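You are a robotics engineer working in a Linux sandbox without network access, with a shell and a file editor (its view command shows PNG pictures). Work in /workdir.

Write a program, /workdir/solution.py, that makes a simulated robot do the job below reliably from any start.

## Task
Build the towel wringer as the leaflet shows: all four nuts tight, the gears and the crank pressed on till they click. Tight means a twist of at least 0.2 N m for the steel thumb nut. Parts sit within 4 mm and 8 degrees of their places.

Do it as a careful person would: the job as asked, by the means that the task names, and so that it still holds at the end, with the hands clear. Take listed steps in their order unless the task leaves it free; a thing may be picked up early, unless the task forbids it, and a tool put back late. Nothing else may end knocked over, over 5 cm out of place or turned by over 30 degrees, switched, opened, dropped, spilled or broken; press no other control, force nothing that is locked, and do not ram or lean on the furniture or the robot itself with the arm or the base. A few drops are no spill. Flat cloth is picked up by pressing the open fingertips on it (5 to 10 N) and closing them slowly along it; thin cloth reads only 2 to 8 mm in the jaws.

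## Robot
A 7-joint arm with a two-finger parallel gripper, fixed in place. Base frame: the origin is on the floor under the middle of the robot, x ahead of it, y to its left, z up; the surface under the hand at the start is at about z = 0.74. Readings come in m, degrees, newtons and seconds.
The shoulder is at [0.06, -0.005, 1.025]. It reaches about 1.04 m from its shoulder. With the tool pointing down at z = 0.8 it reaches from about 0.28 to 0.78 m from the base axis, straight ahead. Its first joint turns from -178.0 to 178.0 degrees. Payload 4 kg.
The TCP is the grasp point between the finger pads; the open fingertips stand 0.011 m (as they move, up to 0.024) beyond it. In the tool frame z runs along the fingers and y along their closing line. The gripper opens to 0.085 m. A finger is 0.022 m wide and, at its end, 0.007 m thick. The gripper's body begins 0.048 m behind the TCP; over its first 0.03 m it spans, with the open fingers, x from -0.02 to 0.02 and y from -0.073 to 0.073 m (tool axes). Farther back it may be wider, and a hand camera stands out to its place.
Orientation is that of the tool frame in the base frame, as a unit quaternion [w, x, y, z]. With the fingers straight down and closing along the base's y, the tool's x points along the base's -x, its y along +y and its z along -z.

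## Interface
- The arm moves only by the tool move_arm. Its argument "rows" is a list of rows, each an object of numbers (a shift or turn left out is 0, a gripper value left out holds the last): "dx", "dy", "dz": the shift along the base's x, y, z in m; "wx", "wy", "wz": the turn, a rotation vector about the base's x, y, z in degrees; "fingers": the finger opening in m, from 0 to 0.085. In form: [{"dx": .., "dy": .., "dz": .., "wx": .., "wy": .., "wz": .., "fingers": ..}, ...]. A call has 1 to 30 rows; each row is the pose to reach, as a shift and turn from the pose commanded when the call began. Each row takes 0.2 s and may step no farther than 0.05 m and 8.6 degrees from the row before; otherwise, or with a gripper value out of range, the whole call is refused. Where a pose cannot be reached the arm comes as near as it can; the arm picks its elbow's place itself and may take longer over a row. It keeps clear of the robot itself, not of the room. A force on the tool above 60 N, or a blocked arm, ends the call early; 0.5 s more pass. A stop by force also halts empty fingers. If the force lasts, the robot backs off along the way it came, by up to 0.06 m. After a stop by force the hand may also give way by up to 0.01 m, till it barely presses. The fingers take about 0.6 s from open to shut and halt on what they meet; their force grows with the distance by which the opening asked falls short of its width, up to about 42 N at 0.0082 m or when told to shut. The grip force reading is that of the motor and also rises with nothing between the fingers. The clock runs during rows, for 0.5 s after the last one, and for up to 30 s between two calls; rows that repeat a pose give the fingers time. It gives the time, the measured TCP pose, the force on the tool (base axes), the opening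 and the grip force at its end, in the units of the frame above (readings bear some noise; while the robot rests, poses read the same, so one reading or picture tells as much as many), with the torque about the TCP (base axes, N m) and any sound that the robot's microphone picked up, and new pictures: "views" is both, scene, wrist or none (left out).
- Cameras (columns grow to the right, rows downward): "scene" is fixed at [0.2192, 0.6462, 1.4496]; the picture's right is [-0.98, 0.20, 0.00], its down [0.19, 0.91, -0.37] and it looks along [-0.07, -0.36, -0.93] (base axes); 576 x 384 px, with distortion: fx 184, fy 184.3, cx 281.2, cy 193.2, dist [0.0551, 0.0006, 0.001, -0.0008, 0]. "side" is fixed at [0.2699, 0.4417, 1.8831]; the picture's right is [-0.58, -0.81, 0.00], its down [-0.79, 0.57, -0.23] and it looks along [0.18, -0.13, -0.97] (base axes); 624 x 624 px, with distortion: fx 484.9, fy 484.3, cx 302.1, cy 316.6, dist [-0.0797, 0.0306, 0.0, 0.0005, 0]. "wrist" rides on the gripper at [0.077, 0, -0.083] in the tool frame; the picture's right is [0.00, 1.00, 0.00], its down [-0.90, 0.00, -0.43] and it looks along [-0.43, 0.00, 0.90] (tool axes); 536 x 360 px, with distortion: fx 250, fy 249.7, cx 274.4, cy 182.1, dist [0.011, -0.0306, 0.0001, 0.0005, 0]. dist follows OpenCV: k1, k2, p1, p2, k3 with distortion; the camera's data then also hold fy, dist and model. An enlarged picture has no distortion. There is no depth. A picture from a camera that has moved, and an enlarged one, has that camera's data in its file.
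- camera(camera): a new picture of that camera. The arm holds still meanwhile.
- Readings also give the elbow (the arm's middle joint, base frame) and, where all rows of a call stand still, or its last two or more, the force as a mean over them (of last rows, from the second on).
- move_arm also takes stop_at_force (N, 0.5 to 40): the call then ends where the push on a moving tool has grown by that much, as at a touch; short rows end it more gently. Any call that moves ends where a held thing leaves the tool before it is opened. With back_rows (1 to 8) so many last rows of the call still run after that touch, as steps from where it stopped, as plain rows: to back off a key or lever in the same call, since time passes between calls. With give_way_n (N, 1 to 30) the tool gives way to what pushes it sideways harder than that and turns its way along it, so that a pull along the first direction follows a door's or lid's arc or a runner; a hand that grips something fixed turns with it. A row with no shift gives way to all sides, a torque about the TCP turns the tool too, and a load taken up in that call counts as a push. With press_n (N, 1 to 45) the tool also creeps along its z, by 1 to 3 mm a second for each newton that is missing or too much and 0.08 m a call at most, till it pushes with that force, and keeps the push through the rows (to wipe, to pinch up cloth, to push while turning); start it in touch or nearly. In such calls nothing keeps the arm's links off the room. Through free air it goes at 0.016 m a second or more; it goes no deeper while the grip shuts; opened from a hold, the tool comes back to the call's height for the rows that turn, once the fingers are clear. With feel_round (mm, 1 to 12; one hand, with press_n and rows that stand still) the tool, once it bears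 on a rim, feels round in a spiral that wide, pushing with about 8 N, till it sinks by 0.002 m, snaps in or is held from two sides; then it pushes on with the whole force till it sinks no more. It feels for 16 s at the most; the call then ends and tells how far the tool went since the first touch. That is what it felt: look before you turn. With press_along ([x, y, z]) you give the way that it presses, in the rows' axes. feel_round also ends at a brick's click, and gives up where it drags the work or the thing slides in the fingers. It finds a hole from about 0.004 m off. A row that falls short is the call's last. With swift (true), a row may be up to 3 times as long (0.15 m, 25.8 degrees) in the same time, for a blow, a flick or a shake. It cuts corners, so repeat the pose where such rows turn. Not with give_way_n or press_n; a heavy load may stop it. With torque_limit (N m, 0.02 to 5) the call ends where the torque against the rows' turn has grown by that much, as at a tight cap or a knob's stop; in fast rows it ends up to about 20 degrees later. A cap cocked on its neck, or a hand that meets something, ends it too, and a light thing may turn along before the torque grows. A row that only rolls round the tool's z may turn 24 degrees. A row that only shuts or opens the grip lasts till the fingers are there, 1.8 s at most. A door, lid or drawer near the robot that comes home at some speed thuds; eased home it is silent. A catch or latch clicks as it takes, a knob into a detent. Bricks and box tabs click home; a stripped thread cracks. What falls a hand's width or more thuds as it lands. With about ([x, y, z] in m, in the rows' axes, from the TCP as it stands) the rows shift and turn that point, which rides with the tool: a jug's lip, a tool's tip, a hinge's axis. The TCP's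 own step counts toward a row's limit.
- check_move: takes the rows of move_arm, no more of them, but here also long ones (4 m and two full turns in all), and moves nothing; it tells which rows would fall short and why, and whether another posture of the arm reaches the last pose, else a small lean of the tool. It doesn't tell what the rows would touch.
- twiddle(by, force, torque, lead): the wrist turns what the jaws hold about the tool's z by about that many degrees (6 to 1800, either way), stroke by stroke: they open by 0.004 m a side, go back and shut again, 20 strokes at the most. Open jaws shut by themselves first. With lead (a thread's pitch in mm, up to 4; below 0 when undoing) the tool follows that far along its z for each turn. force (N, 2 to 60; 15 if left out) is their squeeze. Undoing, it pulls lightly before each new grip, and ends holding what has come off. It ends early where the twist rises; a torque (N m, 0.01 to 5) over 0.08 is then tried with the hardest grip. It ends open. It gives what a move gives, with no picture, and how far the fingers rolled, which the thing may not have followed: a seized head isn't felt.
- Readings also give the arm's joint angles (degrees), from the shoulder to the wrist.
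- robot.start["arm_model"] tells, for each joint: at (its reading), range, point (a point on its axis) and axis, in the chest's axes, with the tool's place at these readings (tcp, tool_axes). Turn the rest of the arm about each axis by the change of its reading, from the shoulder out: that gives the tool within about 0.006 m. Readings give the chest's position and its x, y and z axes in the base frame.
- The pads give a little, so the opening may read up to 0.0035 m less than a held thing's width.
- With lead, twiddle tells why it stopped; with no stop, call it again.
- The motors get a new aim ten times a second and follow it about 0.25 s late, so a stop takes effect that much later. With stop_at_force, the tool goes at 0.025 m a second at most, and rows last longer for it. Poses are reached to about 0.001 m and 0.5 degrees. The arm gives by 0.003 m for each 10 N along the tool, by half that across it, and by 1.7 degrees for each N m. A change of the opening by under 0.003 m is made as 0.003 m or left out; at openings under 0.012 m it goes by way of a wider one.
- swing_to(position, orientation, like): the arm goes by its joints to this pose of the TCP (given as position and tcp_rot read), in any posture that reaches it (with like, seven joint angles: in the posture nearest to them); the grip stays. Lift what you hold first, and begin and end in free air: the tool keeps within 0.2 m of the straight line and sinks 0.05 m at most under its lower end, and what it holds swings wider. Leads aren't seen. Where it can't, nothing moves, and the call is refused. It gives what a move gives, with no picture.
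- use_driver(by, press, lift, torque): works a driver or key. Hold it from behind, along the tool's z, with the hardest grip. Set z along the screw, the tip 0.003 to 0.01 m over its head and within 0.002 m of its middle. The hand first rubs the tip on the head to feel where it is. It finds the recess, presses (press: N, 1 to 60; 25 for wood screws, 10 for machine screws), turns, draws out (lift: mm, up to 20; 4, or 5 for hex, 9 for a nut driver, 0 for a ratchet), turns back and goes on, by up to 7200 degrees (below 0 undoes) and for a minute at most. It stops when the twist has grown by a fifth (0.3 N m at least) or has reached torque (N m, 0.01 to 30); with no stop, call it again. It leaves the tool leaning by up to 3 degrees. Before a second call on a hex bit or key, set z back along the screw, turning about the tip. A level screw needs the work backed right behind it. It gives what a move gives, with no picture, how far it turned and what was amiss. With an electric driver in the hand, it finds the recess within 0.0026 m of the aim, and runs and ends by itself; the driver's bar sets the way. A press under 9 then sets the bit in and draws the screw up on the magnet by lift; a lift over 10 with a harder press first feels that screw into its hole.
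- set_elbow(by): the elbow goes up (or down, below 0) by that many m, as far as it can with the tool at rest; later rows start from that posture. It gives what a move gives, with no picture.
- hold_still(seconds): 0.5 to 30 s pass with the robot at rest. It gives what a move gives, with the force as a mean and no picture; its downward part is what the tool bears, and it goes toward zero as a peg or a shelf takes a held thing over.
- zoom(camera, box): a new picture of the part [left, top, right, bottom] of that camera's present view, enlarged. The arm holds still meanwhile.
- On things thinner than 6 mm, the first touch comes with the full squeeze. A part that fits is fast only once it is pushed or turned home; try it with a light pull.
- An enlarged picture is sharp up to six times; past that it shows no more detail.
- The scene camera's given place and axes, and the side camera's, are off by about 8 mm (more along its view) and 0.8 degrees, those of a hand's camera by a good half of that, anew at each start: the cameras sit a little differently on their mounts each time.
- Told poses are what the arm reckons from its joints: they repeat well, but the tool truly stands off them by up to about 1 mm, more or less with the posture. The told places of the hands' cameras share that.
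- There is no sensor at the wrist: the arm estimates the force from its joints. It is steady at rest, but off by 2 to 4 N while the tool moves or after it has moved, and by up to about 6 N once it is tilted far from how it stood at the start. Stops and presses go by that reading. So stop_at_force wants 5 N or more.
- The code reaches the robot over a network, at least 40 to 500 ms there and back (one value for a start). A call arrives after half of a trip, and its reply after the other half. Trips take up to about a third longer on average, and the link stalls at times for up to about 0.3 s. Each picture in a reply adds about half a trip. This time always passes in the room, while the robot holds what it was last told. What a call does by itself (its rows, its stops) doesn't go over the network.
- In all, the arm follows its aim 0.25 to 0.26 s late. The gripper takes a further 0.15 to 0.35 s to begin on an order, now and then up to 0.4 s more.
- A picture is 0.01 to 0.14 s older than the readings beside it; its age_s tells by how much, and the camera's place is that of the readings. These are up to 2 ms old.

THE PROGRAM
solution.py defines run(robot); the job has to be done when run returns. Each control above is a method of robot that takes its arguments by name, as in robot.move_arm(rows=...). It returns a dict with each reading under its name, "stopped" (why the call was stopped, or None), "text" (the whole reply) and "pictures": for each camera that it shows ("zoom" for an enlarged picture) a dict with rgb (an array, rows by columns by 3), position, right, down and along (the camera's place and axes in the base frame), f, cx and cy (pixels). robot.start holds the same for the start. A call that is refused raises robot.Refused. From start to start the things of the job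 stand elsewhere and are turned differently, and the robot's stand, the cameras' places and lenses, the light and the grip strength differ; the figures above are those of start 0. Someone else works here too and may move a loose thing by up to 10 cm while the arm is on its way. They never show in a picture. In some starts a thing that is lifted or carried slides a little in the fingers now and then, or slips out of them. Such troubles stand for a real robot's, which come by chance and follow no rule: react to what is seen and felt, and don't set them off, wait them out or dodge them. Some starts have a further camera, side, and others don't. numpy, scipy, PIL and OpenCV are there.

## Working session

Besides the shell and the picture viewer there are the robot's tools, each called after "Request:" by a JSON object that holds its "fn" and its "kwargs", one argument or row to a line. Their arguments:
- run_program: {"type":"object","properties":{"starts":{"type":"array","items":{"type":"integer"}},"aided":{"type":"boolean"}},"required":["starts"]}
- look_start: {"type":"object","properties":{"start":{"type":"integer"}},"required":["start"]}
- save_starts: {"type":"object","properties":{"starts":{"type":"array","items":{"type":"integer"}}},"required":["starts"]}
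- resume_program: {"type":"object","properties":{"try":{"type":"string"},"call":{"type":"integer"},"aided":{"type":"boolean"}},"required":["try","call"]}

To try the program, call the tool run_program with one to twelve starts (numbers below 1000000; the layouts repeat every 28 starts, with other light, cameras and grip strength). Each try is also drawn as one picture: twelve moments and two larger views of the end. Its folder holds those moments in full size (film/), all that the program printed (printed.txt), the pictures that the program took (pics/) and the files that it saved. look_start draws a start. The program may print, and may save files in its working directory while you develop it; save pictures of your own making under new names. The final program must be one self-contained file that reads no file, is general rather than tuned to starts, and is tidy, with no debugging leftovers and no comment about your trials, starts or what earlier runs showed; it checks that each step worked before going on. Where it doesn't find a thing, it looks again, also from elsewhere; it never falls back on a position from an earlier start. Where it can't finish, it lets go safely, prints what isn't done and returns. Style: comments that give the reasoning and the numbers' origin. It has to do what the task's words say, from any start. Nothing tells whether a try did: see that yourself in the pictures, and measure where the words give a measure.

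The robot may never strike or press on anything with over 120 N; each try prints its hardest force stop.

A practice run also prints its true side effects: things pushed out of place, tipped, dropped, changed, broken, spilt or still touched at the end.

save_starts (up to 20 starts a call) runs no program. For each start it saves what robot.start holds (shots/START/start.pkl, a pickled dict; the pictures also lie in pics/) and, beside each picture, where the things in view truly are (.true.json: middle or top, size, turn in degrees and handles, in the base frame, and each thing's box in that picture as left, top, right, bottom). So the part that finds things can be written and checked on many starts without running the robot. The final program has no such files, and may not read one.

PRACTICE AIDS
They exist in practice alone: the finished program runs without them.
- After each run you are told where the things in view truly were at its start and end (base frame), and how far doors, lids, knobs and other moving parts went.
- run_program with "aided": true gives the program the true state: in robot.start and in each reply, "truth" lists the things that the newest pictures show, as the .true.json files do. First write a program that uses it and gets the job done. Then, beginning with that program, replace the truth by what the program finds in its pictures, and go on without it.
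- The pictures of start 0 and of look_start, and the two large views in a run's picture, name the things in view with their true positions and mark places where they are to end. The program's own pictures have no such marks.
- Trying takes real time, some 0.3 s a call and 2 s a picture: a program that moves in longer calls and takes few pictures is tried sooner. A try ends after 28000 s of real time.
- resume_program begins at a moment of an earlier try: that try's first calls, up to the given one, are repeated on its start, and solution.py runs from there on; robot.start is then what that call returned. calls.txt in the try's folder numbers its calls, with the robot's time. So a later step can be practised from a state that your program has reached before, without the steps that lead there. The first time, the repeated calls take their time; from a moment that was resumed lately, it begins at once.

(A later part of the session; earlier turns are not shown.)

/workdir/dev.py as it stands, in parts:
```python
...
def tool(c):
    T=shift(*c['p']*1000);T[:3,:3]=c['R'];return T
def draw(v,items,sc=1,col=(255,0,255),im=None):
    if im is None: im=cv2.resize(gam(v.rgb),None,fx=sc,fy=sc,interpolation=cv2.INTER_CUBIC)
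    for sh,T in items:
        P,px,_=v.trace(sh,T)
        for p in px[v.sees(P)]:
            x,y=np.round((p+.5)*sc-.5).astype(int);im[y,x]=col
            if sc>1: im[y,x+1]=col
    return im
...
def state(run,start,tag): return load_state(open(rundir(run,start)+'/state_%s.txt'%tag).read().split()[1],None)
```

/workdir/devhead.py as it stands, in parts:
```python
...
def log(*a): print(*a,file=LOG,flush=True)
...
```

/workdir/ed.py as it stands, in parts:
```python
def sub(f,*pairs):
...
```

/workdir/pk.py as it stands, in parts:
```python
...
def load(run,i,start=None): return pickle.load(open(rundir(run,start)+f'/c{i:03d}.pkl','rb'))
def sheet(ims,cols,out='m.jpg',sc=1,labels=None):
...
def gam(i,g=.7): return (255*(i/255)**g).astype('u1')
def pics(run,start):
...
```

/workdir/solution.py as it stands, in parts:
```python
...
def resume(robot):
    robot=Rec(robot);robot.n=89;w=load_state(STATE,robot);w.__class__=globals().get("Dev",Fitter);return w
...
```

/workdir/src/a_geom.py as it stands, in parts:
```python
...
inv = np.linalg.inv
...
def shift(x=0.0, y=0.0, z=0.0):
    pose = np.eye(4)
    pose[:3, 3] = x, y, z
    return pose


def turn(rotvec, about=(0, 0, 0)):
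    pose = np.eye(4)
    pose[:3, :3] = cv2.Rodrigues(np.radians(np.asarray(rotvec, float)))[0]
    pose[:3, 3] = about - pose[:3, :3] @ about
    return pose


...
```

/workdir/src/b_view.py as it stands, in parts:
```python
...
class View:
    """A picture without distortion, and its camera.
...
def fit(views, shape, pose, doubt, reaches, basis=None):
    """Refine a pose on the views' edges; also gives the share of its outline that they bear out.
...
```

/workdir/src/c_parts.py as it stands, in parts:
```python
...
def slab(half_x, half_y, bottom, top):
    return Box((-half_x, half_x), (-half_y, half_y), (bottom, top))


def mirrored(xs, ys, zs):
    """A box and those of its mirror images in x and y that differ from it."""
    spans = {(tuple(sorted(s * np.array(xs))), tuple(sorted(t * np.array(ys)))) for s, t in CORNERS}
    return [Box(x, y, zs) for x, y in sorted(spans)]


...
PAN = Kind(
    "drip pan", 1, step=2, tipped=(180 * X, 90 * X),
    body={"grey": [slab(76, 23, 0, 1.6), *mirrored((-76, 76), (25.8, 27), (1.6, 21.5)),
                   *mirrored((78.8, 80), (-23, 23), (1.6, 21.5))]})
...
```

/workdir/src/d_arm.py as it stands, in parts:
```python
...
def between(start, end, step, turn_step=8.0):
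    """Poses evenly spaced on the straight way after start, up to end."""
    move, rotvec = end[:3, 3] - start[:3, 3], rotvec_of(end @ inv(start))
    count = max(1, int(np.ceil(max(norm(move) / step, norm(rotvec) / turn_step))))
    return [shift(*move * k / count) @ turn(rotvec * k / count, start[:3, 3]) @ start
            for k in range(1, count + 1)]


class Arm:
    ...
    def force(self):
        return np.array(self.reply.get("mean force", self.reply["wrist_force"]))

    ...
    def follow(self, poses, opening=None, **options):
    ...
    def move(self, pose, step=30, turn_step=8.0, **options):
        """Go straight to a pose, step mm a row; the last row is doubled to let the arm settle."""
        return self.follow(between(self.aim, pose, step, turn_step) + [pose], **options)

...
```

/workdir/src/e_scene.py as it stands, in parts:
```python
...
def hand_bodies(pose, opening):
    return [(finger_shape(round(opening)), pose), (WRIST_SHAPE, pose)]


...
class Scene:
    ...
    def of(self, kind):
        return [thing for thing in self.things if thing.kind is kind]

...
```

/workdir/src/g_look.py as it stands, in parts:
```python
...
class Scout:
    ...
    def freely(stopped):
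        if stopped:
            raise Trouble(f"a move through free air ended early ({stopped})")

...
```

```bash
cd /workdir && for f in devhead.py body.py mk.sh res.py rbody.py ed.py dev.py pk.py t.py; do echo "=== $f"; cat $f; done; ls runs
```

```text
=== devhead.py


# ---- development only ----
import pickle, time, traceback
np.set_printoptions(precision=2,suppress=True,linewidth=220)
LOG=open('log.txt','w')
def log(*a): print(*a,file=LOG,flush=True)
SKIP=('stopped','text','time_s','position','tcp_rot','wrist_force','torque','width','grasp_force','elbow','chest position','chest axes','truth','pictures',"joints allow a turn about the tool's z of",'arm_model','joint angles')
class Rec:
    def __init__(s,r): s.r=r;s.start=r.start;s.Refused=r.Refused;s.n=0;s.meta=[];s.last=r.start;s.t0=time.time()
    def __getattr__(s,name):
        def f(**kw):
            s.n+=1;k={a:(len(b) if a=='rows' else np.round(b,2).tolist() if isinstance(b,(list,float)) else b) for a,b in kw.items() if a not in('position','orientation','camera','box')}
            try: r=getattr(s.r,name)(**kw)
            except s.Refused as e: log('  #%d'%s.n,name,k,'REFUSED',e);raise
            if name in('camera','zoom'):
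                c={a:b for a,b in list(r['pictures'].values())[0].items() if a!='rgb'}
                c.update(p=np.array(s.last['position']),R=Rotation.from_quat(np.roll(s.last['tcp_rot'],-1)).as_matrix(),width=s.last['width'],truth=r.get('truth'),call=s.n,name=name)
                s.meta.append(c);pickle.dump(s.meta,open('meta.pkl','wb'));log('  #%d'%s.n,name,'pic',len(s.meta)-1)
            else:
                s.last=r
                log('  #%d'%s.n,name,k,'t',r['time_s'],np.array(r['position'])*1e3,'F',r['wrist_force'],'w %.1f'%(r['width']*1e3),r['grasp_force'],'q',np.round(r['joint angles']).astype(int).tolist(),r['stopped'] or '',{a:b for a,b in r.items() if a not in SKIP} or '')
            return r
        return f
import base64, io, zlib
NAMED={k.name:k for k in KINDS};NAMED.update({'fx'+k.name:s for k,s in FIXTURES.items()});NAMED.update({'seat%d'%i:s for i,s in enumerate(SEATS)})
def dump_state(w):
    class P(pickle.Pickler):
        def persistent_id(s,o):
            if o is w.robot:return 'robot'
            if isinstance(o,type) and globals().get(o.__name__) is o and o.__module__==Thing.__module__:return 'cls'+o.__name__
            for n,k in NAMED.items():
                if k is o:return n
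    w.lens.rgb=None
    b=io.BytesIO();P(b).dump(w);return base64.b64encode(zlib.compress(b.getvalue())).decode()
def load_state(s,robot):
    class U(pickle.Unpickler):
        def persistent_load(s,n):return robot if n=='robot' else globals()[n[3:]] if n.startswith('cls') else NAMED[n]
    return U(io.BytesIO(zlib.decompress(base64.b64decode(s)))).load()
def checkpoint(w,tag):
    open('state_%s.txt'%tag,'w').write('%d %s'%(w.robot.n,dump_state(w)));log('== checkpoint',tag,'call',w.robot.n,'real %.0f'%(time.time()-w.robot.t0))
=== body.py
def run(robot):
    robot=Rec(robot);w=Scout(robot)
    try:
        w.find_frame();w.survey();log('missing',[k.name for k in w.missing()]);checkpoint(w,'survey')
    except Exception: log(traceback.format_exc())
=== mk.sh
cd /workdir; cat src/*.py devhead.py body.py > solution.py
=== res.py
import sys,glob
# usage: res.py run start tag  -> builds solution.py that resumes there
d=glob.glob('/workdir/runs/%03d_start%s*'%(int(sys.argv[1]),sys.argv[2]))[0]
n,s=open(d+'/state_%s.txt'%sys.argv[3]).read().split()
src=''.join(open(f).read() for f in sorted(glob.glob('/workdir/src/*.py'))+['/workdir/devhead.py'])
src+='\nSTATE=%r\ndef resume(robot):\n    robot=Rec(robot);robot.n=%s;w=load_state(STATE,robot);w.__class__=globals().get("Dev",Fitter);return w\n'%(s,n)+open('/workdir/rbody.py').read()
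open('/workdir/solution.py','w').write(src);compile(src,'s','exec');print(d.split('/')[-1],n)
=== rbody.py
def run(robot):
    w=resume(robot)
    try:
        for i in range(0,4):
            w.build_in(SEATS[i]);checkpoint(w,'s%d'%i)
    except Exception: log(traceback.format_exc())
=== ed.py
def sub(f,*pairs):
    p='/workdir/src/'+f if not f.startswith('/') else f
    import glob
    p=glob.glob(p+'*')[0];s=open(p).read()
    for a,b in zip(pairs[::2],pairs[1::2]):
        if isinstance(a,tuple):
            i=s.index(a[0]);j=s.index(a[1],i) if a[1] else len(s);s=s[:i]+b+s[j:]
        else:
            assert s.count(a)==1,(s.count(a),a);s=s.replace(a,b)
    open(p,'w').write(s)
=== dev.py
from pk import *
import time
for f in sorted(glob.glob('/workdir/src/*.py')): exec(compile(open(f).read(),f,'exec'))
np.set_printoptions(precision=2,suppress=True,linewidth=200)
def tool(c):
    T=shift(*c['p']*1000);T[:3,:3]=c['R'];return T
def draw(v,items,sc=1,col=(255,0,255),im=None):
    if im is None: im=cv2.resize(gam(v.rgb),None,fx=sc,fy=sc,interpolation=cv2.INTER_CUBIC)
    for sh,T in items:
        P,px,_=v.trace(sh,T)
        for p in px[v.sees(P)]:
            x,y=np.round((p+.5)*sc-.5).astype(int);im[y,x]=col
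            if sc>1: im[y,x+1]=col
    return im
exec(open('/workdir/devhead.py').read().replace("open('log.txt','w')","sys.stdout"))
def state(run,start,tag): return load_state(open(rundir(run,start)+'/state_%s.txt'%tag).read().split()[1],None)
=== pk.py
import sys,glob,pickle,os,numpy as np,cv2
def rundir(run,start=None): return sorted(glob.glob(f'/workdir/runs/{int(run):03d}_start'+('*' if start is None else str(start))))[0]
def load(run,i,start=None): return pickle.load(open(rundir(run,start)+f'/c{i:03d}.pkl','rb'))
def sheet(ims,cols,out='m.jpg',sc=1,labels=None):
    if os.path.exists(out):os.remove(out)
    h=max(i.shape[0] for i in ims);w=max(i.shape[1] for i in ims);L=[]
    for k,i in enumerate(ims):
        m=np.zeros((h,w,3),'u1');m[:i.shape[0],:i.shape[1]]=i
        if sc!=1:m=cv2.resize(m,None,fx=sc,fy=sc,interpolation=cv2.INTER_AREA if sc<1 else cv2.INTER_CUBIC)
        if labels is not None:cv2.putText(m,str(labels[k]),(3,14),0,.5,(255,255,0),1)
        L.append(m)
    L+=[L[0]*0]*(-len(L)%cols)
    cv2.imwrite(out,np.vstack([np.hstack(L[i:i+cols]) for i in range(0,len(L),cols)])[...,::-1],[1,93])
def gam(i,g=.7): return (255*(i/255)**g).astype('u1')
def pics(run,start):
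    d=rundir(run,start);M=pickle.load(open(d+'/meta.pkl','rb'))
    F=sorted([f for f in glob.glob(d+'/pics/*.png') if ('wrist' in f or 'zoom' in f)],key=lambda f:int(os.path.basename(f).split('_')[0]))[-len(M):]
    class P(dict):
        def __missing__(s,k):
            if k!='rgb':raise KeyError(k)
            return cv2.imread(s['file'])[...,::-1].copy()
    return [P(m,file=f) for m,f in zip(M,F)]
=== t.py
from dev import *
w=state(12,26,'survey');sc=w.scene
for seat in SEATS:
    t=time.time()
    P=[(plan_move(sc,th,th.pose,sc.frame.pose@seat.pose,seat),th) for th in sc.of(seat.kind) if th.built_in is None]
    ok=[p for p in P if p[0]]
    p,th=min(ok,key=lambda i:i[0].cost) if ok else P[0]
    print(seat.kind.name,len(ok),len(P),'%.1fs'%(time.time()-t),p and ('%.1f'%p.cost,p.grasp.pose[:3,3],p.grasp.pose[:3,2],p.pick[1],p.place[2]))
    th.built_in=seat.pose;th.pose=sc.frame.pose@seat.pose
003_start0
004_start0
005_start0
006_start26
007_start26
008_start26
009_start10
009_start14
009_start15
009_start22
009_start3
009_start5
009_start6
009_start7
010_start0
010_start17
010_start3
011_start0
011_start26
012_start26
```

```bash
cd /workdir; python res.py 12 26 survey
```

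```text
012_start26 89
```

Request:
{"fn": "resume_program", "kwargs": {
  "try": "012_start26",
  "call": 89,
  "aided": true
}}

```text
start 26: the program ran to its end; ended at 226 s after 18 calls; force stops 1, the hardest at 60 N; side effects: wr drip is still touched; picture: runs/013_start26/film.png
truly, at the start (base frame, m): wringer frame middle [0.503, 0.093, 0.841], turned -92.0 degrees; drip pan middle [0.352, 0.093, 0.751], turned -87.0 degrees; bearing block middle [0.546, -0.446, 0.753], turned -106.0 degrees; pressure saddle middle [0.331, -0.244, 0.752], turned -72.0 degrees; coil spring middle [0.485, -0.069, 0.753], turned 155.0 degrees; bearing block middle [0.412, -0.097, 0.753], turned 33.0 degrees; pressure saddle middle [0.475, -0.403, 0.752], turned -67.0 degrees; coil spring middle [0.307, -0.387, 0.753], turned -80.0 degrees; lower roller middle [0.35, 0.385, 0.768], turned 161.0 degrees; upper roller middle [0.429, 0.367, 0.768], turned 160.0 degrees; feed board middle [0.537, 0.37, 0.762], turned -90.0 degrees; feed board middle [0.613, 0.37, 0.762], turned -90.0 degrees; bridge middle [0.645, -0.269, 0.762], turned -94.0 degrees; steel thumb nut middle [0.555, -0.139, 0.747], turned 75.0 degrees; steel thumb nut middle [0.459, -0.187, 0.747], turned 35.0 degrees; steel thumb nut middle [0.315, -0.045, 0.747], turned 164.0 degrees
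truly, at the end (base frame, m): wringer frame middle [0.503, 0.093, 0.841], turned -92.0 degrees; drip pan middle [0.507, 0.12, 0.817], turned 89.0 degrees; bearing block middle [0.546, -0.446, 0.753], turned -106.0 degrees; pressure saddle middle [0.331, -0.244, 0.752], turned -72.0 degrees; coil spring middle [0.485, -0.069, 0.753], turned 155.0 degrees; bearing block middle [0.412, -0.097, 0.753], turned 33.0 degrees; pressure saddle middle [0.475, -0.403, 0.752], turned -67.0 degrees; coil spring middle [0.307, -0.387, 0.753], turned -80.0 degrees; lower roller middle [0.35, 0.385, 0.768], turned 161.0 degrees; upper roller middle [0.429, 0.367, 0.768], turned 160.0 degrees; feed board middle [0.537, 0.37, 0.762], turned -90.0 degrees; feed board middle [0.613, 0.37, 0.762], turned -90.0 degrees; bridge middle [0.645, -0.269, 0.762], turned -94.0 degrees; steel thumb nut middle [0.555, -0.139, 0.747], turned 75.0 degrees; steel thumb nut middle [0.459, -0.187, 0.747], turned 35.0 degrees; steel thumb nut middle [0.315, -0.045, 0.747], turned 164.0 degrees
```

```bash
cd /workdir && cat runs/013_start26/log.txt; cat runs/013_start26/calls.txt | tail -30
```

```text
plan drip pan 2.5 [350.52  92.16 750.51] [ 8.74  0.   28.21] [ 0.34  0.   -0.94] 14 0
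  #90 move_arm {'rows': 1} t 179.5 [ 420.  -225.7 1078. ] F [-0.7, 1.7, -0.6] w 68.0 0.0 q [-25, 2, 7, 101, 0, 57, 0]  {'mean force': [-0.72, 1.69, -0.55]}
  #91 swing_to {'like': [45.46, 24.34, 0.0, 109.11, 16.57, 61.46, -142.84]} t 187.8 [346.5 180.1 901.3] F [1.4, 1.2, 0.0] w 68.0 0.2 q [47, 24, 2, 109, 16, 61, -142]  
  #92 move_arm {'rows': 4} t 189.5 [346.3 181.2 860.5] F [0.5, 0.4, -0.6] w 68.0 0.1 q [47, 29, 1, 112, 18, 55, -145]  
  #93 zoom pic 0
close_up drip pan [351.37  91.6  738.71] [ 0.84 -0.57 -1.05] [ 0.07 -0.09 -0.03] 0.47 0.99
  #94 move_arm {'rows': 4} t 192.0 [350.1 102.6 820.1] F [-0.3, 1.2, -0.9] w 68.0 0.1 q [40, 30, 6, 123, 22, 41, -141]  
  #95 zoom pic 1
close_up drip pan [351.36  91.29 738.32] [-0.01 -0.31 -0.39] [-0.   -0.19  0.01] 0.53 0.92
  #96 move_arm {'rows': 4} t 194.4 [351.   94.8 799.4] F [-0.8, 0.5, 0.4] w 68.0 0.1 q [40, 32, 7, 125, 24, 36, -142]  
reach miss [-0.14 -0.39  0.02] [0.05 0.13 0.01]
  #97 move_arm {'rows': 10, 'stop_at_force': 7} t 197.3 [351.9  83.  766.2] F [0.6, -1.3, 1.0] w 68.0 0.1 q [39, 37, 8, 127, 27, 28, -145]  
feel [  0.71 -11.9  -32.91] left -0.2
  #98 move_arm {'rows': 1} t 199.4 [352.1  83.4 766.5] F [0.6, -0.9, 0.4] w 55.2 31.6 q [39, 37, 8, 127, 27, 28, -145]  {'mean force': [0.62, -1.16, 1.06]}
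gripped drip pan 55.199999999999996 [-27.65   0.39 -10.42]
  #99 move_arm {'rows': 5, 'stop_at_force': 20} t 201.4 [351.8  83.  774.8] F [0.9, -1.9, -3.0] w 55.2 31.6 q [39, 36, 8, 127, 26, 30, -144]  
feel [0. 0. 8.] left -0.3
  #100 move_arm {'rows': 5} t 203.2 [351.7  82.9 804.5] F [0.1, -0.7, -1.0] w 55.2 31.1 q [38, 31, 7, 126, 25, 35, -142]  
  #101 camera pic 2
  #102 zoom pic 3
hold loose [ 0.05  0.31 -0.1 ] [2.7  0.94 1.04] 0.36
hold tight [ 0.05  0.19 -0.02] [0.14 0.36 0.63] 0.31
  #103 move_arm {'rows': 9} t 207.8 [ 351.5   83.5 1022.1] F [0.3, 0.4, -0.8] w 55.2 31.5 q [37, 7, 4, 107, 17, 76, -126]  
  #104 swing_to {'like': [3.35, 19.94, 0.0, 90.09, -20.96, 69.11, 92.24]} t 219.9 [ 502.8  129.3 1021.2] F [-0.6, 1.3, -0.2] w 55.2 31.7 q [1, 20, -3, 90, -20, 69, 92]  
  #105 move_arm {'rows': 12} t 223.2 [506.7 130.  825.7] F [-0.5, -3.5, 28.3] w 54.7 32.2 q [-1, 36, -6, 106, -27, 38, 105]  
  #106 move_arm {'rows': 3} t 224.8 [506.9 130.4 815.4] F [-4.2, -4.8, 44.7] w 55.6 31.5 q [-2, 38, -7, 107, -27, 36, 107]  
reach miss [ -3.75  -0.84 -20.04] [-0.39  0.99  0.  ]
  #107 move_arm {'rows': 3} t 226.1 [507.3 126.9 804.4] F [0.7, -4.1, 4.5] w 61.6 27.8 q [-3, 39, -8, 107, -27, 35, 108] stopped in row 3: the force on the tool passed its limit at 60 N (the readings are from after the stop); the commanded pose is now the measured one {'stops so far': '1, the hardest at 60 N', 'stopped in row 3': 'the force on the tool passed its limit at 60 N (the readings are from after the stop); the commanded pose is now the measured one'}
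Traceback (most recent call last):
  File "solution.py", line 1497, in run
    w.build_in(SEATS[i]);checkpoint(w,'s%d'%i)
    ~~~~~~~~~~^^^^^^^^^^
  File "solution.py", line 1423, in build_in
    self.reach(tool_at(seat.entry + above))
    ~~~~~~~~~~^^^^^^^^^^^^^^^^^^^^^^^^^^^^^
  File "solution.py", line 1296, in reach
    self.freely(arm.follow([better @ shift(z=-3), better, better]))
    ~~~~~~~~~~~^^^^^^^^^^^^^^^^^^^^^^^^^^^^^^^^^^^^^^^^^^^^^^^^^^^^
  File "solution.py", line 1136, in freely
    raise Trouble(f"a move through free air ended early ({stopped})")
<run_path>.Trouble: a move through free air ended early (stopped in row 3: the force on the tool passed its limit at 60 N (the readings are from after the stop); the commanded pose is now the measured one)

78 146.1 s move_arm
79 146.6 s zoom
80 147.3 s zoom
81 164.1 s move_arm
82 164.6 s zoom
83 171.5 s move_arm
84 172.1 s zoom
85 172.7 s zoom
86 175.3 s zoom
87 175.9 s zoom
88 176.5 s zoom
89 177.2 s zoom
90 179.5 s move_arm
91 187.8 s swing_to
92 189.5 s move_arm
93 190.0 s zoom
94 192.0 s move_arm
95 192.4 s zoom
96 194.4 s move_arm
97 197.3 s move_arm
98 199.4 s move_arm
99 201.4 s move_arm
100 203.2 s move_arm
101 203.7 s camera
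102 204.3 s zoom
103 207.8 s move_arm
104 219.9 s swing_to
105 223.2 s move_arm
106 224.8 s move_arm
107 226.1 s move_arm
```

View /workdir/runs/013_start26/film.png

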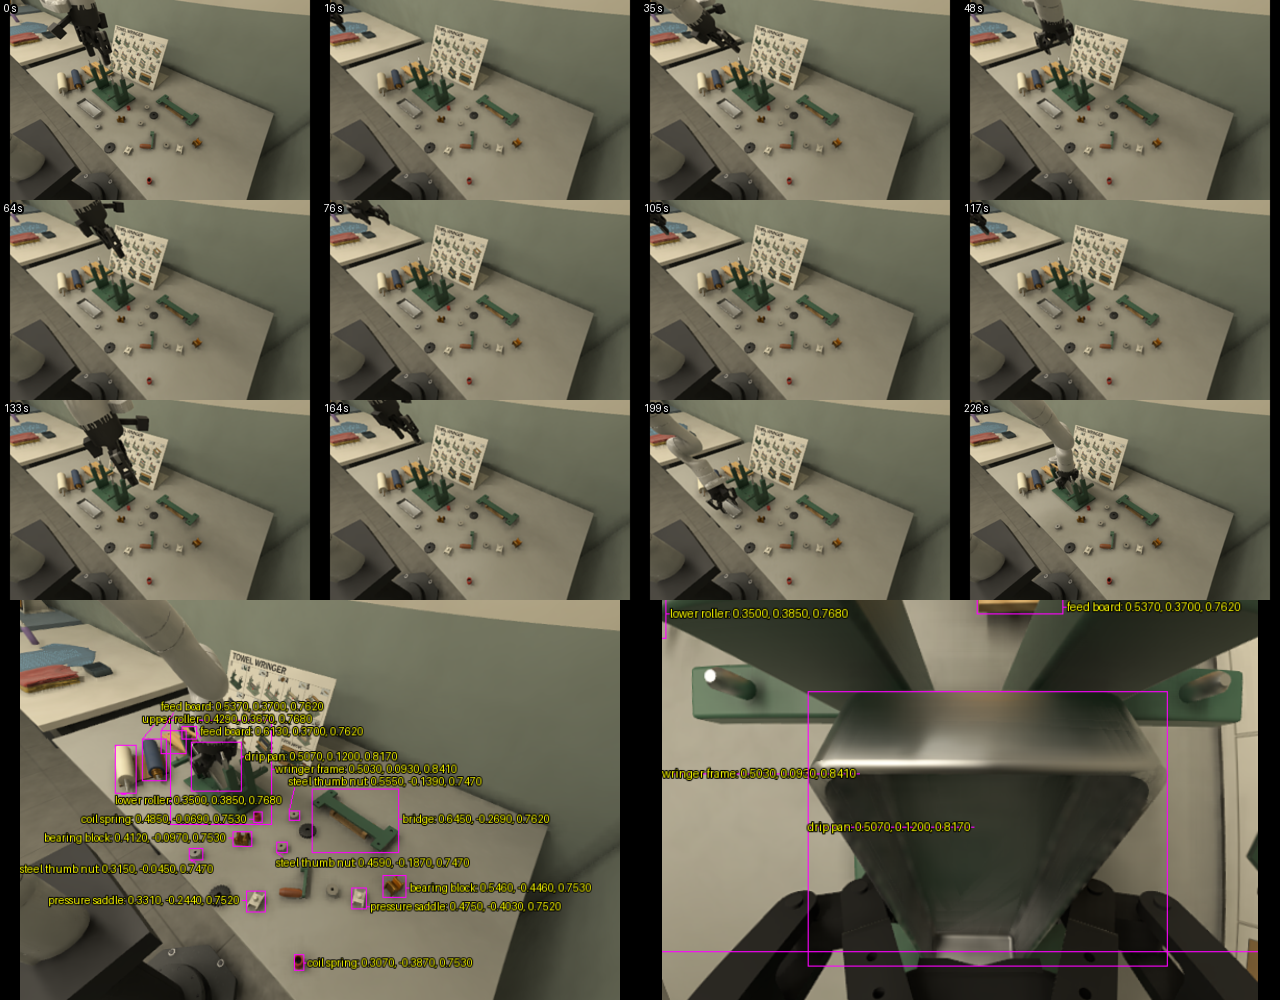

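```bash
cd /workdir && cat > t.py <<'E'
from dev import *
w=state(12,26,'survey');sc=w.scene
P=pics(13,26)
th=sc.of(PAN)[0]
V=[View(p,w.mount,w.white) for p in P]
for v,p in zip(V,P): v.hand=hand_bodies(tool(p),p['width']*1e3)[:1]
pose,s=fit(V[:2],PAN.shape,th.pose,(4,4,1,.3,.3,5),(5,3,2,1.2,.8))
print(pose[:3,3],s)
ims=[draw(v,[(PAN.shape,pose)]) for v in V[:2]]+[gam(v.rgb) for v in V[2:]]
print([i.shape for i in ims])
sheet(ims,2)
E
python t.py
```

```text
[351.34  91.36 738.53] 0.5004812811264092
[(357, 536, 3), (357, 536, 3), (360, 536, 3), (357, 536, 3)]
```

View /workdir/m.jpg

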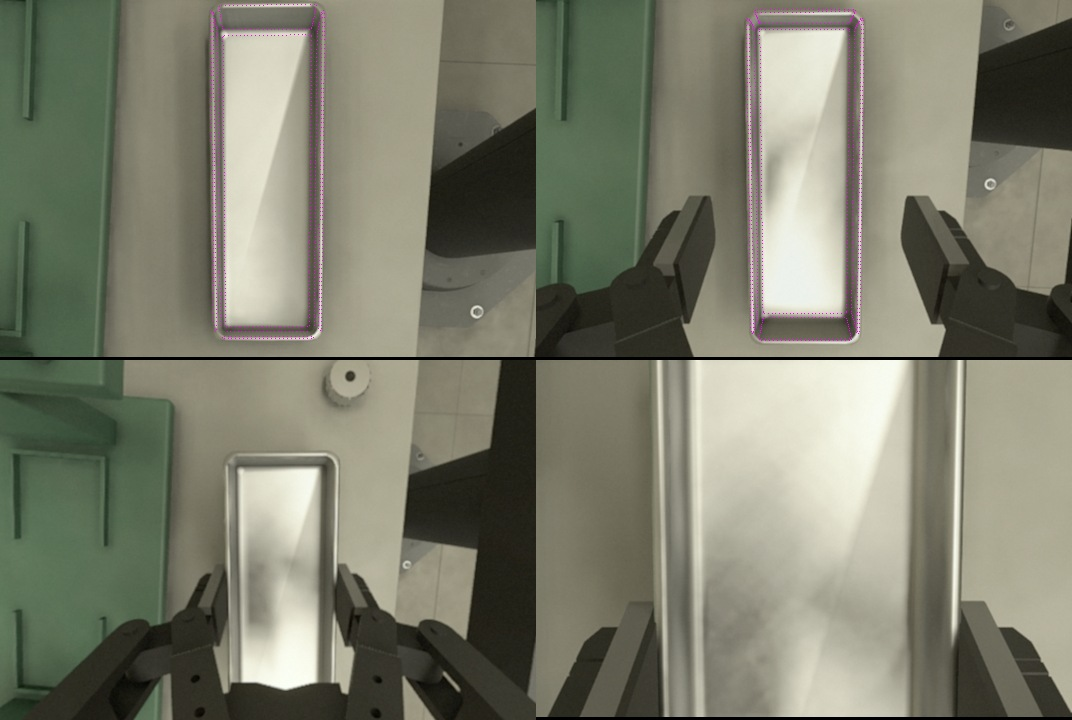

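```bash
cd /workdir && python - <<'E'
from ed import sub
sub('h_',"""        start, play, _ = plan.pick
        local = inv(thing.pose) @ start @ grasp.pose
        opening, views = grasp.width + play, []""","""        thing.pose, play, _ = plan.pick
        local, opening, views = grasp.pose, grasp.width + play, []""",
"self.freely(arm.move(pose, step, 4))","self.ease(pose)",
"self.freely(arm.follow([better @ shift(z=-3), better, better]))","self.freely(arm.follow([better @ shift(z=-3), better, better], stop_at_force=BUMP))")
sub('g_',"""            return self.freely(arm.move(goal))""","""            return self.ease(goal)""",
"""            self.freely(arm.move(goal, step=20))
""","""            self.ease(goal)

    def ease(self, goal):
        \"\"\"Go straight to a pose near things, slowly enough to stop at an unforeseen touch.\"\"\"
        start = self.arm.aim
        if self.arm.move(goal, 15, stop_at_force=BUMP):
            stopped = self.arm.reply["stopped"]
            self.arm.move(between(self.arm.aim, start, 15)[0], 5)
            self.freely(stopped)
""","""SURE = 0.22 ""","""BUMP = 15                               # N; well over the drift of the force reading
SURE = 0.22 """)
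sub('c_',"""slab(76, 23, 0, 1.6), *mirrored((-76, 76), (25.8, 27), (1.6, 21.5)),
                   *mirrored((78.8, 80), (-23, 23), (1.6, 21.5))""","""slab(76, 23, 0, 1.6), *mirrored((-76, 76), (25, 27), (1.6, 21)),
                   *mirrored((78, 80), (-23, 23), (1.6, 21))""")
E
python res.py 12 26 survey
```

```text
012_start26 89
```

Request:
{"fn": "resume_program", "kwargs": {
  "try": "012_start26",
  "call": 89,
  "aided": true
}}

```text
start 26: the program ran to its end; ended at 369 s after 73 calls; force stops 0; side effects: none; picture: runs/014_start26/film.png
truly, at the start (base frame, m): wringer frame middle [0.503, 0.093, 0.841], turned -92.0 degrees; drip pan middle [0.352, 0.093, 0.751], turned -87.0 degrees; bearing block middle [0.546, -0.446, 0.753], turned -106.0 degrees; pressure saddle middle [0.331, -0.244, 0.752], turned -72.0 degrees; coil spring middle [0.485, -0.069, 0.753], turned 155.0 degrees; bearing block middle [0.412, -0.097, 0.753], turned 33.0 degrees; pressure saddle middle [0.475, -0.403, 0.752], turned -67.0 degrees; coil spring middle [0.307, -0.387, 0.753], turned -80.0 degrees; lower roller middle [0.35, 0.385, 0.768], turned 161.0 degrees; upper roller middle [0.429, 0.367, 0.768], turned 160.0 degrees; feed board middle [0.537, 0.37, 0.762], turned -90.0 degrees; feed board middle [0.613, 0.37, 0.762], turned -90.0 degrees; bridge middle [0.645, -0.269, 0.762], turned -94.0 degrees; steel thumb nut middle [0.555, -0.139, 0.747], turned 75.0 degrees; steel thumb nut middle [0.459, -0.187, 0.747], turned 35.0 degrees; steel thumb nut middle [0.315, -0.045, 0.747], turned 164.0 degrees
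truly, at the end (base frame, m): wringer frame middle [0.503, 0.093, 0.841], turned -92.0 degrees; drip pan middle [0.503, 0.093, 0.763], turned 87.0 degrees; bearing block middle [0.507, 0.192, 0.818], turned -92.0 degrees; pressure saddle middle [0.331, -0.244, 0.752], turned -72.0 degrees; coil spring middle [0.485, -0.069, 0.753], turned 155.0 degrees; bearing block middle [0.382, -0.048, 0.753], turned 33.0 degrees; pressure saddle middle [0.475, -0.403, 0.752], turned -67.0 degrees; coil spring middle [0.307, -0.387, 0.753], turned -80.0 degrees; lower roller middle [0.35, 0.385, 0.768], turned 161.0 degrees; upper roller middle [0.429, 0.367, 0.768], turned 160.0 degrees; feed board middle [0.537, 0.37, 0.762], turned -90.0 degrees; feed board middle [0.613, 0.37, 0.762], turned -90.0 degrees; bridge middle [0.645, -0.269, 0.762], turned -94.0 degrees; steel thumb nut middle [0.555, -0.139, 0.747], turned 75.0 degrees; steel thumb nut middle [0.459, -0.187, 0.747], turned 35.0 degrees; steel thumb nut middle [0.315, -0.045, 0.747], turned 164.0 degrees
```

```bash
cd /workdir && cat > lg.sh <<'E'
# usage: lg.sh run [start] : compact log
d=$(ls -d /workdir/runs/$(printf %03d $1)_start${2:-*} | head -1)
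sed -E "s/ q \[[^]]*\]//; s/move_arm/mv/; s/'stop_at_force'/saf/; s/\{'rows': /{/; s/\{'like': [^}]*\}//; s/\{'mean force.*//; s/; the commanded pose is now the measured one.*//; s/ +/ /g" $d/log.txt | cut -c1-${W:-200}
E
sh lg.sh 14
```

```text
plan drip pan 2.5 [350.52 92.16 750.26] [ 8.74 0. 28.21] [ 0.34 0. -0.94] 14 0
 #90 mv {1} t 179.5 [ 420.1 -226. 1077.8] F [-0.7, 1.7, -0.6] w 68.0 0.1 
 #91 swing_to t 187.8 [346.3 179.8 901.3] F [1.4, 1.2, 0.0] w 68.0 0.2 
 #92 mv {4, saf: 15} t 190.6 [346.4 181.6 861. ] F [0.9, 1.4, -0.1] w 68.0 0.1 
 #93 zoom pic 0
close_up drip pan [351.3 91.9 740.35] [ 0.77 -0.27 0.6 ] [ 0.03 -0.16 -0. ] 0.51 1.00
 #94 mv {7, saf: 15} t 195.8 [349.9 102.7 819.5] F [0.3, 0.5, -0.1] w 68.0 0.1 
 #95 zoom pic 1
close_up drip pan [351.35 91.85 741.34] [ 0.05 -0.05 0.99] [ 0.14 -0.24 0.04] 0.51 0.97
 #96 mv {3, saf: 15} t 198.2 [350.4 95.5 803. ] F [0.0, -0.9, 0.0] w 68.0 0.0 
reach miss [ 0.33 -0.64 -0.55] [0.15 0.18 0.04]
 #97 mv {3, saf: 15} t 199.8 [350.8 94.6 801.3] F [-0.8, -0.9, 0.5] w 68.0 0.1 
 then [-0.07 0.26 1.15] [0.15 0.18 0.04]
 #98 mv {10, saf: 7} t 202.6 [351.3 82.9 768.4] F [-0.2, 0.8, 1.9] w 68.0 0.1 
feel [ 0.79 -11.84 -32.93] left 0.1
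 #99 mv {1} t 204.7 [351.4 83.1 768.7] F [-0.2, 0.6, 2.9] w 54.7 31.3 
gripped drip pan 54.699999999999996 [ 0.23 -0.19 -1.09]
 #100 mv {5, saf: 20} t 206.6 [352.1 83.3 776.4] F [-0.8, -0.1, -2.1] w 54.7 31.7 
feel [0. 0. 8.] left 0.3
 #101 mv {5} t 208.5 [351.8 83. 806.9] F [-0.9, 1.4, -1.4] w 54.7 31.3 
 #102 camera pic 2
 #103 zoom pic 3
hold loose [-0.37 0.18 -1.73] [ 0.59 -2.21 0.1 ] 0.48
hold tight [-0.6 0.06 -0.06] [0.4 0.04 0.19] 0.43
 #104 mv {9} t 213.1 [ 351.3 83. 1020.8] F [-2.4, 0.1, -2.2] w 54.7 31.7 
 #105 swing_to t 225.3 [ 502.1 100.4 1021.6] F [0.3, -0.6, 0.3] w 54.7 31.7 
 #106 mv {15, saf: 15} t 234.8 [502.3 100.8 812.5] F [-0.4, -0.5, -0.7] w 54.7 31.4 
 #107 mv {3, saf: 15} t 236.6 [502.2 100.8 794.2] F [0.1, 1.1, 0.0] w 54.7 31.8 
reach miss [ 0.06 -0.08 0.73] [-0.16 0.06 0.02]
 #108 mv {3, saf: 15} t 238.1 [502. 100.6 795.9] F [0.6, 1.2, -1.8] w 54.7 31.6 
 then [ 0.26 0.12 -0.97] [-0.16 0.08 -0.14]
 #109 camera pic 4
 #110 zoom pic 5
hold loose [-0.16 0.39 -1.68] [-2.18 -0.99 -0.35] 0.50
hold tight [-0.48 -0.44 -0.04] [ 0.37 -0.44 0.07] 0.43
frame [ 0.33 0.73 -0.62] [-0.01 0. -0.01] 0.68
hover [-1.34 1. 17.55] [0.29 0.26 0.2 ]
 #111 mv {2, saf: 15} t 240.9 [503.3 102.1 787.4] F [0.2, 1.9, -0.5] w 54.7 31.4 
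reach miss [-0.36 -0.32 -1. ] [ 0.25 -0.33 -0.04]
 #112 mv {3, saf: 15} t 242.3 [503. 101.7 786.2] F [0.9, 2.5, -0.5] w 54.7 31.3 
 then [-0.06 0.08 0.2 ] [-0.23 0.36 -0.17]
 #113 camera pic 6
 #114 zoom pic 7
hold loose [0.1 0.34 1.13] [ 0.6 -0.62 0.36] 0.46
hold tight [-0.07 0.1 0.01] [0.2 0.18 0.03] 0.43
frame [ 0.14 0.03 -0.12] [-0.01 0. 0.01] 0.71
hover [-0.02 -0.19 7.8 ] [-0.15 -0.43 0.2 ]
 #115 mv {2, saf: 15} t 245.0 [503.3 101.6 785.3] F [0.9, 2.4, 0.6] w 54.7 31.5 
reach miss [-0.37 0.33 0.03] [-0.26 0.17 -0.2 ]
start [-0.19 -0.5 6.93] [-0.16 -0.27 0.2 ]
 #116 mv {10, saf: 7} t 247.2 [502.7 102. 783.3] F [1.2, 1.5, -0.9] w 54.7 31.4 stopped in row 6: the force on the tool changed by as much as was asked; the commanded pose now lies on the row's line, 
 #117 mv {7, saf: 7} t 249.8 [503.1 102. 781. ] F [1.1, -0.6, 0.5] w 54.7 32.0 stopped in row 7: the force on the tool changed by as much as was asked; the commanded pose now lies on the row's line, a
 #118 mv {5, saf: 7} t 251.7 [503.2 101.9 781. ] F [1.3, 0.6, 0.3] w 54.7 32.1 stopped in row 5: the force on the tool changed by as much as was asked; the commanded pose now lies on the row's line, a
feel [-0. -0. -8.] left 3.7
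caught [ 0.19 -0.38 2.6 ] [-0.15 -0.43 0.2 ]
 #119 mv {3, 'press_n': 8, 'feel_round': 3, 'press_along': [-0.0, -0.0, -1.0]} t 269.2 [502.6 102.4 778.7] F [-0.4, -4.7, 10.4] w 55.2 31.5 
.5, 108.9, -27.1, 30.6, 110.2]
elbow: [0.3372, -0.045, 1.3391]
joints allow a turn about the tool's z of: [320.0, -150.0]
the tool went since the first touch: [-0.0004, 0.0006, -0.0022]
chest position: [-0.0, -0.0, 1.0249]
chest axes: [[1.0, 0.0, 0.0002], [0.0, 1.0, 0.0001], [-0.0002, -0.0001, 1.0]]
felt [0.64 0.73 0.31] [ 0.35 -0.36 -1.27]
 #120 mv {3, saf: 7} t 271.2 [502.8 102.5 778.5] F [2.9, 0.1, 3.1] w 55.2 31.3 stopped in row 3: the force on the tool changed by as much as was asked; the commanded pose now lies on the row's line, a
feel [-0. -0. -1.81] left 1.6
down [0.7 0.62 0.13] [ 0.58 -0.26 -1.15]
 #121 mv {1} t 272.7 [502.9 102.5 778.6] F [3.0, 0.0, 1.7] w 62.4 0.0 
 #122 mv {10, saf: 15} t 275.5 [503.2 102.8 823.5] F [1.2, -0.3, 0.0] w 62.4 0.2 
feel [ 0.01 0.01 45. ] left 0.1
 #123 zoom pic 8
close_up drip pan [503. 91.84 754.01] [ 0.49 -0.15 3.08] [ 0.01 -1.28 -0.5 ] 0.48 0.97
== checkpoint s0 call 123 real 76
plan bearing block 1.5 [ 543.77 -445.9 753.41] [ 0. 0. 39.05] [ 0. 0. -1.] 14 16
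 #124 mv {1} t 278.6 [503. 102.8 823.3] F [1.2, -0.3, 0.2] w 37.2 0.0 
 #125 mv {7} t 280.9 [502.9 102.9 992. ] F [-0.4, -0.1, -0.6] w 37.2 0.0 
 #126 swing_to t 285.3 [ 447.6 -417.5 991.8] F [1.3, -1.1, -1.1] w 37.2 0.0 
 #127 mv {10, saf: 15} t 291.6 [ 447.5 -416.7 858.5] F [1.3, 0.0, 1.3] w 37.2 0.0 
 #128 zoom pic 9
close_up bearing block [ 544.67 -446.54 740.27] [ 0.89 -0.61 -0.14] [ 0.11 0.25 -0.05] 0.77 0.98
 #129 mv {8, saf: 15} t 297.4 [ 543.6 -445.2 833.6] F [1.1, -0.4, 0.9] w 37.2 0.0 
 #130 zoom pic 10
close_up bearing block [ 544.59 -446.33 740.74] [-0.08 0.21 0.47] [0.04 0.19 0.36] 0.66 0.63
 #131 mv {3, saf: 15} t 299.9 [ 545.1 -445.9 814.3] F [-0.5, 1.1, 2.7] w 37.2 0.0 
reach miss [-0.05 -0.41 0.49] [-0.08 -0.1 -0.2 ]
 #132 mv {10, saf: 7} t 302.8 [ 544.6 -445.6 779.1] F [-0.2, 1.4, 1.5] w 37.2 0.0 
feel [ -0.22 -0.01 -35. ] left -0.2
 #133 mv {1} t 304.2 [ 545.3 -445.4 779.7] F [-0.5, 1.1, 1.0] w 22.8 31.8 
gripped bearing block 22.8 [ 0.47 0.65 -0.69]
 #134 mv {5, saf: 20} t 306.1 [ 544.8 -445.7 787.7] F [0.2, 1.3, -1.8] w 22.8 31.9 
feel [0. 0. 8.] left 0.0
 #135 mv {5} t 308.1 [ 545.1 -445.7 817.7] F [-0.2, 1.5, -1.9] w 22.8 31.7 
 #136 zoom pic 11
hold loose [-0.89 -0.23 2.02] [ 0.48 -0.1 0.17] 0.73
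hold tight [-0.01 -0.27 0.1 ] [ 0.17 -0.7 0.12] 0.71
 #137 mv {8} t 311.4 [ 544.8 -446.3 1021.2] F [2.0, -0.2, -1.6] w 22.8 31.8 
 #138 swing_to t 315.4 [ 505.5 192.2 1021.8] F [1.4, -2.1, -0.8] w 22.8 32.0 
 #139 mv {6, saf: 15} t 318.9 [506.7 191.5 961. ] F [0.4, 0.1, 0.4] w 22.8 32.1 
 #140 mv {3, saf: 15} t 320.8 [506.3 191. 943.3] F [0.6, 0.3, 0.8] w 22.8 32.0 
reach miss [-0.32 0.77 0.26] [ 0.27 0.23 -0.11]
 #141 mv {3, saf: 15} t 322.3 [506.3 192.6 943.3] F [-0.2, 0.0, 0.8] w 22.8 31.7 
 then [-0.32 -0.83 0.26] [-0.2 -0.22 -0.11]
 #142 zoom pic 12
hold loose [-0.95 0.5 1.02] [ 0.13 1.3 -0.1 ] 0.77
hold tight [-0.38 0.45 0.11] [ 0.01 0.24 -0.05] 0.76
frame [-0.24 -0.61 -0.01] [-0.01 0. 0.04] 0.72
hover [ 1.14 -0.03 99.83] [-0.02 -0.21 0.11]
 #143 mv {2, saf: 15} t 324.4 [506.3 192.5 934.8] F [-0.8, -0.9, 1.2] w 22.8 31.4 
reach miss [-0.06 -0.9 0.87] [-0.21 0.03 -0.11]
 #144 mv {3, saf: 15} t 325.9 [507. 191.3 936.5] F [-0.1, -0.5, 0.7] w 22.8 31.2 
 then [-0.76 0.3 -0.83] [-0.21 0.03 -0.11]
 #145 zoom pic 13
hold loose [-0.55 0.14 0.74] [ 0.09 0. -0.06] 0.76
hold tight [-0.18 0.12 0.11] [ 0.04 -0.01 -0.03] 0.76
frame [ 0.01 -0.06 0.13] [-0.01 0. 0.03] 0.72
hover [-0.17 -0.59 92.79] [-0.01 -0.25 0.11]
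 #146 mv {2, saf: 15} t 327.9 [507. 191.1 934.8] F [-0.1, -1.0, 0.7] w 22.8 31.9 
reach miss [-0.57 0.57 0.1 ] [-0.25 0.02 -0.11]
start [-0.37 -0.6 91.09] [-0.01 -0.25 0.11]
 #147 mv {10, saf: 7} t 330.8 [506.4 191.3 927.2] F [1.3, -1.0, 1.1] w 22.8 32.2 
feel [-0. -0. -8.] left 0.4
 #148 mv {23, saf: 7} t 336.4 [506.5 191.1 864. ] F [0.7, -0.7, 1.3] w 22.8 31.9 
feel [ -0.02 -0.02 -63.49] left 0.3
 #149 mv {6, saf: 7} t 338.5 [506.4 191.1 859.6] F [1.9, -0.9, 1.4] w 22.8 32.0 
feel [-0. -0. -4.29] left -0.1
down [-0.37 -0.03 15.89] [-0.01 -0.25 0.11]
 #150 mv {1} t 340.0 [506.5 191.2 859.8] F [1.9, -0.8, 2.1] w 31.2 0.0 
 #151 mv {10, saf: 15} t 342.9 [506.5 191.3 904.4] F [-0.7, -0.9, -1.4] w 31.2 0.0 
feel [ 0.02 0.02 45. ] left 0.4
 #152 zoom pic 14
close_up bearing block [506.48 191.22 805.03] [0. 0. 0.] [-0. -0. 0.] 0.00 0.30
== checkpoint s1 call 152 real 125
plan bearing block 1.9 [411.17 -96.75 754.58] [ 0. 0. 39.05] [ 0. 0. -1.] 14 16
 #153 mv {1} t 345.2 [506.5 191.2 904.2] F [-0.7, -0.8, -1.5] w 37.2 0.0 
 #154 mv {4} t 347.1 [506.8 191.3 992.2] F [1.4, -0.9, 0.1] w 37.2 0.0 
 #155 swing_to t 349.6 [356.9 -12.5 991.4] F [1.4, 2.0, -0.9] w 37.2 0.0 
 #156 mv {10, saf: 15} t 355.9 [357. -12.2 860.3] F [0.7, 0.3, 2.2] w 37.2 0.0 
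 #157 zoom pic 15
close_up bearing block [411.2 -97.88 740.54] [ 0.03 -1.1 -1.04] [0.39 0.19 0.28] 0.73 1.00
 #158 mv {8, saf: 15} t 361.8 [411.2 -96.1 835.5] F [0.4, 1.2, 0.9] w 37.2 0.1 
 #159 zoom pic 16
close_up bearing block [411.26 -97.61 740.99] [0.05 0.27 0.45] [0.28 0.12 0.24] 0.67 0.45
 #160 mv {3, saf: 15} t 364.3 [411.6 -98.4 814.9] F [0.5, 0.4, 0.8] w 37.2 0.0 
reach miss [0.01 0.11 0.13] [-0.16 -0.27 0.01]
 #161 mv {10, saf: 7} t 367.2 [411.8 -98. 780. ] F [0.1, 0.3, 2.8] w 37.2 0.0 
feel [ -0.17 0.32 -35. ] left 0.1
 #162 mv {1} t 368.9 [411.9 -98.1 780.1] F [0.3, 0.3, 2.8] w 0.0 24.2 
gripped bearing block 0.0 [-0.07 0.15 -0.03]
Traceback (most recent call last):
 File "solution.py", line 1505, in run
 w.build_in(SEATS[i]);checkpoint(w,'s%d'%i)
 ~~~~~~~~~~^^^^^^^^^^
 File "solution.py", line 1417, in build_in
 self.take(thing, plan)
 ~~~~~~~~~^^^^^^^^^^^^^
 File "solution.py", line 1363, in take
 self.check_grip()
 ~~~~~~~~~~~~~~~^^
 File "solution.py", line 1372, in check_grip
 raise Trouble(f"the fingers read {self.arm.opening:.0f} mm, not {self.grasp.width:.0f}")
<run_path>.Trouble: the fingers read 0 mm, not 23
```

```bash
cd /workdir && cat > rbody.py <<'E'
def run(robot):
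    w=resume(robot);a=w.arm
    try:
        a.move(shift(z=120)@a.aim);base=a.aim.copy();rng=np.random.default_rng(1);D=[]
        for k in range(90):
            off=rng.uniform(-2,2,3);rot=rng.uniform(-1,1,3)*(k>=60)
            g=shift(*off)@turn(rot,base[:3,3])@base
            o=dict(stop_at_force=15) if k%2 else {}
            a.follow([shift(z=4)@g,g,g],**o);p1=a.pose
            a.follow([g],**o);p2=a.pose
            D.append((g,p1,p2))
        pickle.dump((base,D),open('lat.pkl','wb'))
    except Exception: log(traceback.format_exc())
E
python res.py 14 26 s1
```

```text
014_start26 152
```

Request:
{"fn": "resume_program", "kwargs": {
  "try": "014_start26",
  "call": 152,
  "aided": true
}}

```text
start 26: the program ran to its end; ended at 583 s after 181 calls; force stops 0; side effects: none; picture: runs/015_start26/film.png
truly, at the start (base frame, m): wringer frame middle [0.503, 0.093, 0.841], turned -92.0 degrees; drip pan middle [0.352, 0.093, 0.751], turned -87.0 degrees; bearing block middle [0.546, -0.446, 0.753], turned -106.0 degrees; pressure saddle middle [0.331, -0.244, 0.752], turned -72.0 degrees; coil spring middle [0.485, -0.069, 0.753], turned 155.0 degrees; bearing block middle [0.412, -0.097, 0.753], turned 33.0 degrees; pressure saddle middle [0.475, -0.403, 0.752], turned -67.0 degrees; coil spring middle [0.307, -0.387, 0.753], turned -80.0 degrees; lower roller middle [0.35, 0.385, 0.768], turned 161.0 degrees; upper roller middle [0.429, 0.367, 0.768], turned 160.0 degrees; feed board middle [0.537, 0.37, 0.762], turned -90.0 degrees; feed board middle [0.613, 0.37, 0.762], turned -90.0 degrees; bridge middle [0.645, -0.269, 0.762], turned -94.0 degrees; steel thumb nut middle [0.555, -0.139, 0.747], turned 75.0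 degrees; steel thumb nut middle [0.459, -0.187, 0.747], turned 35.0 degrees; steel thumb nut middle [0.315, -0.045, 0.747], turned 164.0 degrees
truly, at the end (base frame, m): wringer frame middle [0.503, 0.093, 0.841], turned -92.0 degrees; drip pan middle [0.503, 0.093, 0.763], turned 87.0 degrees; bearing block middle [0.507, 0.192, 0.818], turned -92.0 degrees; pressure saddle middle [0.331, -0.244, 0.752], turned -72.0 degrees; coil spring middle [0.485, -0.069, 0.753], turned 155.0 degrees; bearing block middle [0.412, -0.097, 0.753], turned 33.0 degrees; pressure saddle middle [0.475, -0.403, 0.752], turned -67.0 degrees; coil spring middle [0.307, -0.387, 0.753], turned -80.0 degrees; lower roller middle [0.35, 0.385, 0.768], turned 161.0 degrees; upper roller middle [0.429, 0.367, 0.768], turned 160.0 degrees; feed board middle [0.537, 0.37, 0.762], turned -90.0 degrees; feed board middle [0.613, 0.37, 0.762], turned -90.0 degrees; bridge middle [0.645, -0.269, 0.762], turned -94.0 degrees; steel thumb nut middle [0.555, -0.139, 0.747], turned 75.0 degrees; steel thumb nut middle [0.459, -0.187, 0.747], turned 35.0 degrees; steel thumb nut middle [0.315, -0.045, 0.747], turned 164.0 degrees
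```

```bash
cd /workdir && cat > t.py <<'E'
from dev import *
import matplotlib; matplotlib.use('Agg'); import matplotlib.pyplot as plt
base,D=pickle.load(open('runs/015_start26/lat.pkl','rb'))
G=np.array([d[0][:3,3] for d in D]);P1=np.array([d[1][:3,3] for d in D]);P2=np.array([d[2][:3,3] for d in D])
f,ax=plt.subplots(1,3,figsize=(13,4.3))
for i in range(3):
    ax[i].plot(G[::2,i],P1[::2,i],'b.');ax[i].plot(G[1::2,i],P1[1::2,i],'g.');ax[i].plot(G[:,i],P2[:,i],'r+');ax[i].plot(G[:,i],G[:,i],'k-');ax[i].grid()
plt.tight_layout();plt.savefig('m.png',dpi=80)
print((P1-G).std(0),(P2-G).std(0),(P1-P2).std(0),(P1-G).mean(0))
E
python t.py
```

```text
Traceback (most recent call last):
  File "/workdir/t.py", line 2, in <module>
    import matplotlib; matplotlib.use('Agg'); import matplotlib.pyplot as plt
    ^^^^^^^^^^^^^^^^^
ModuleNotFoundError: No module named 'matplotlib'
```

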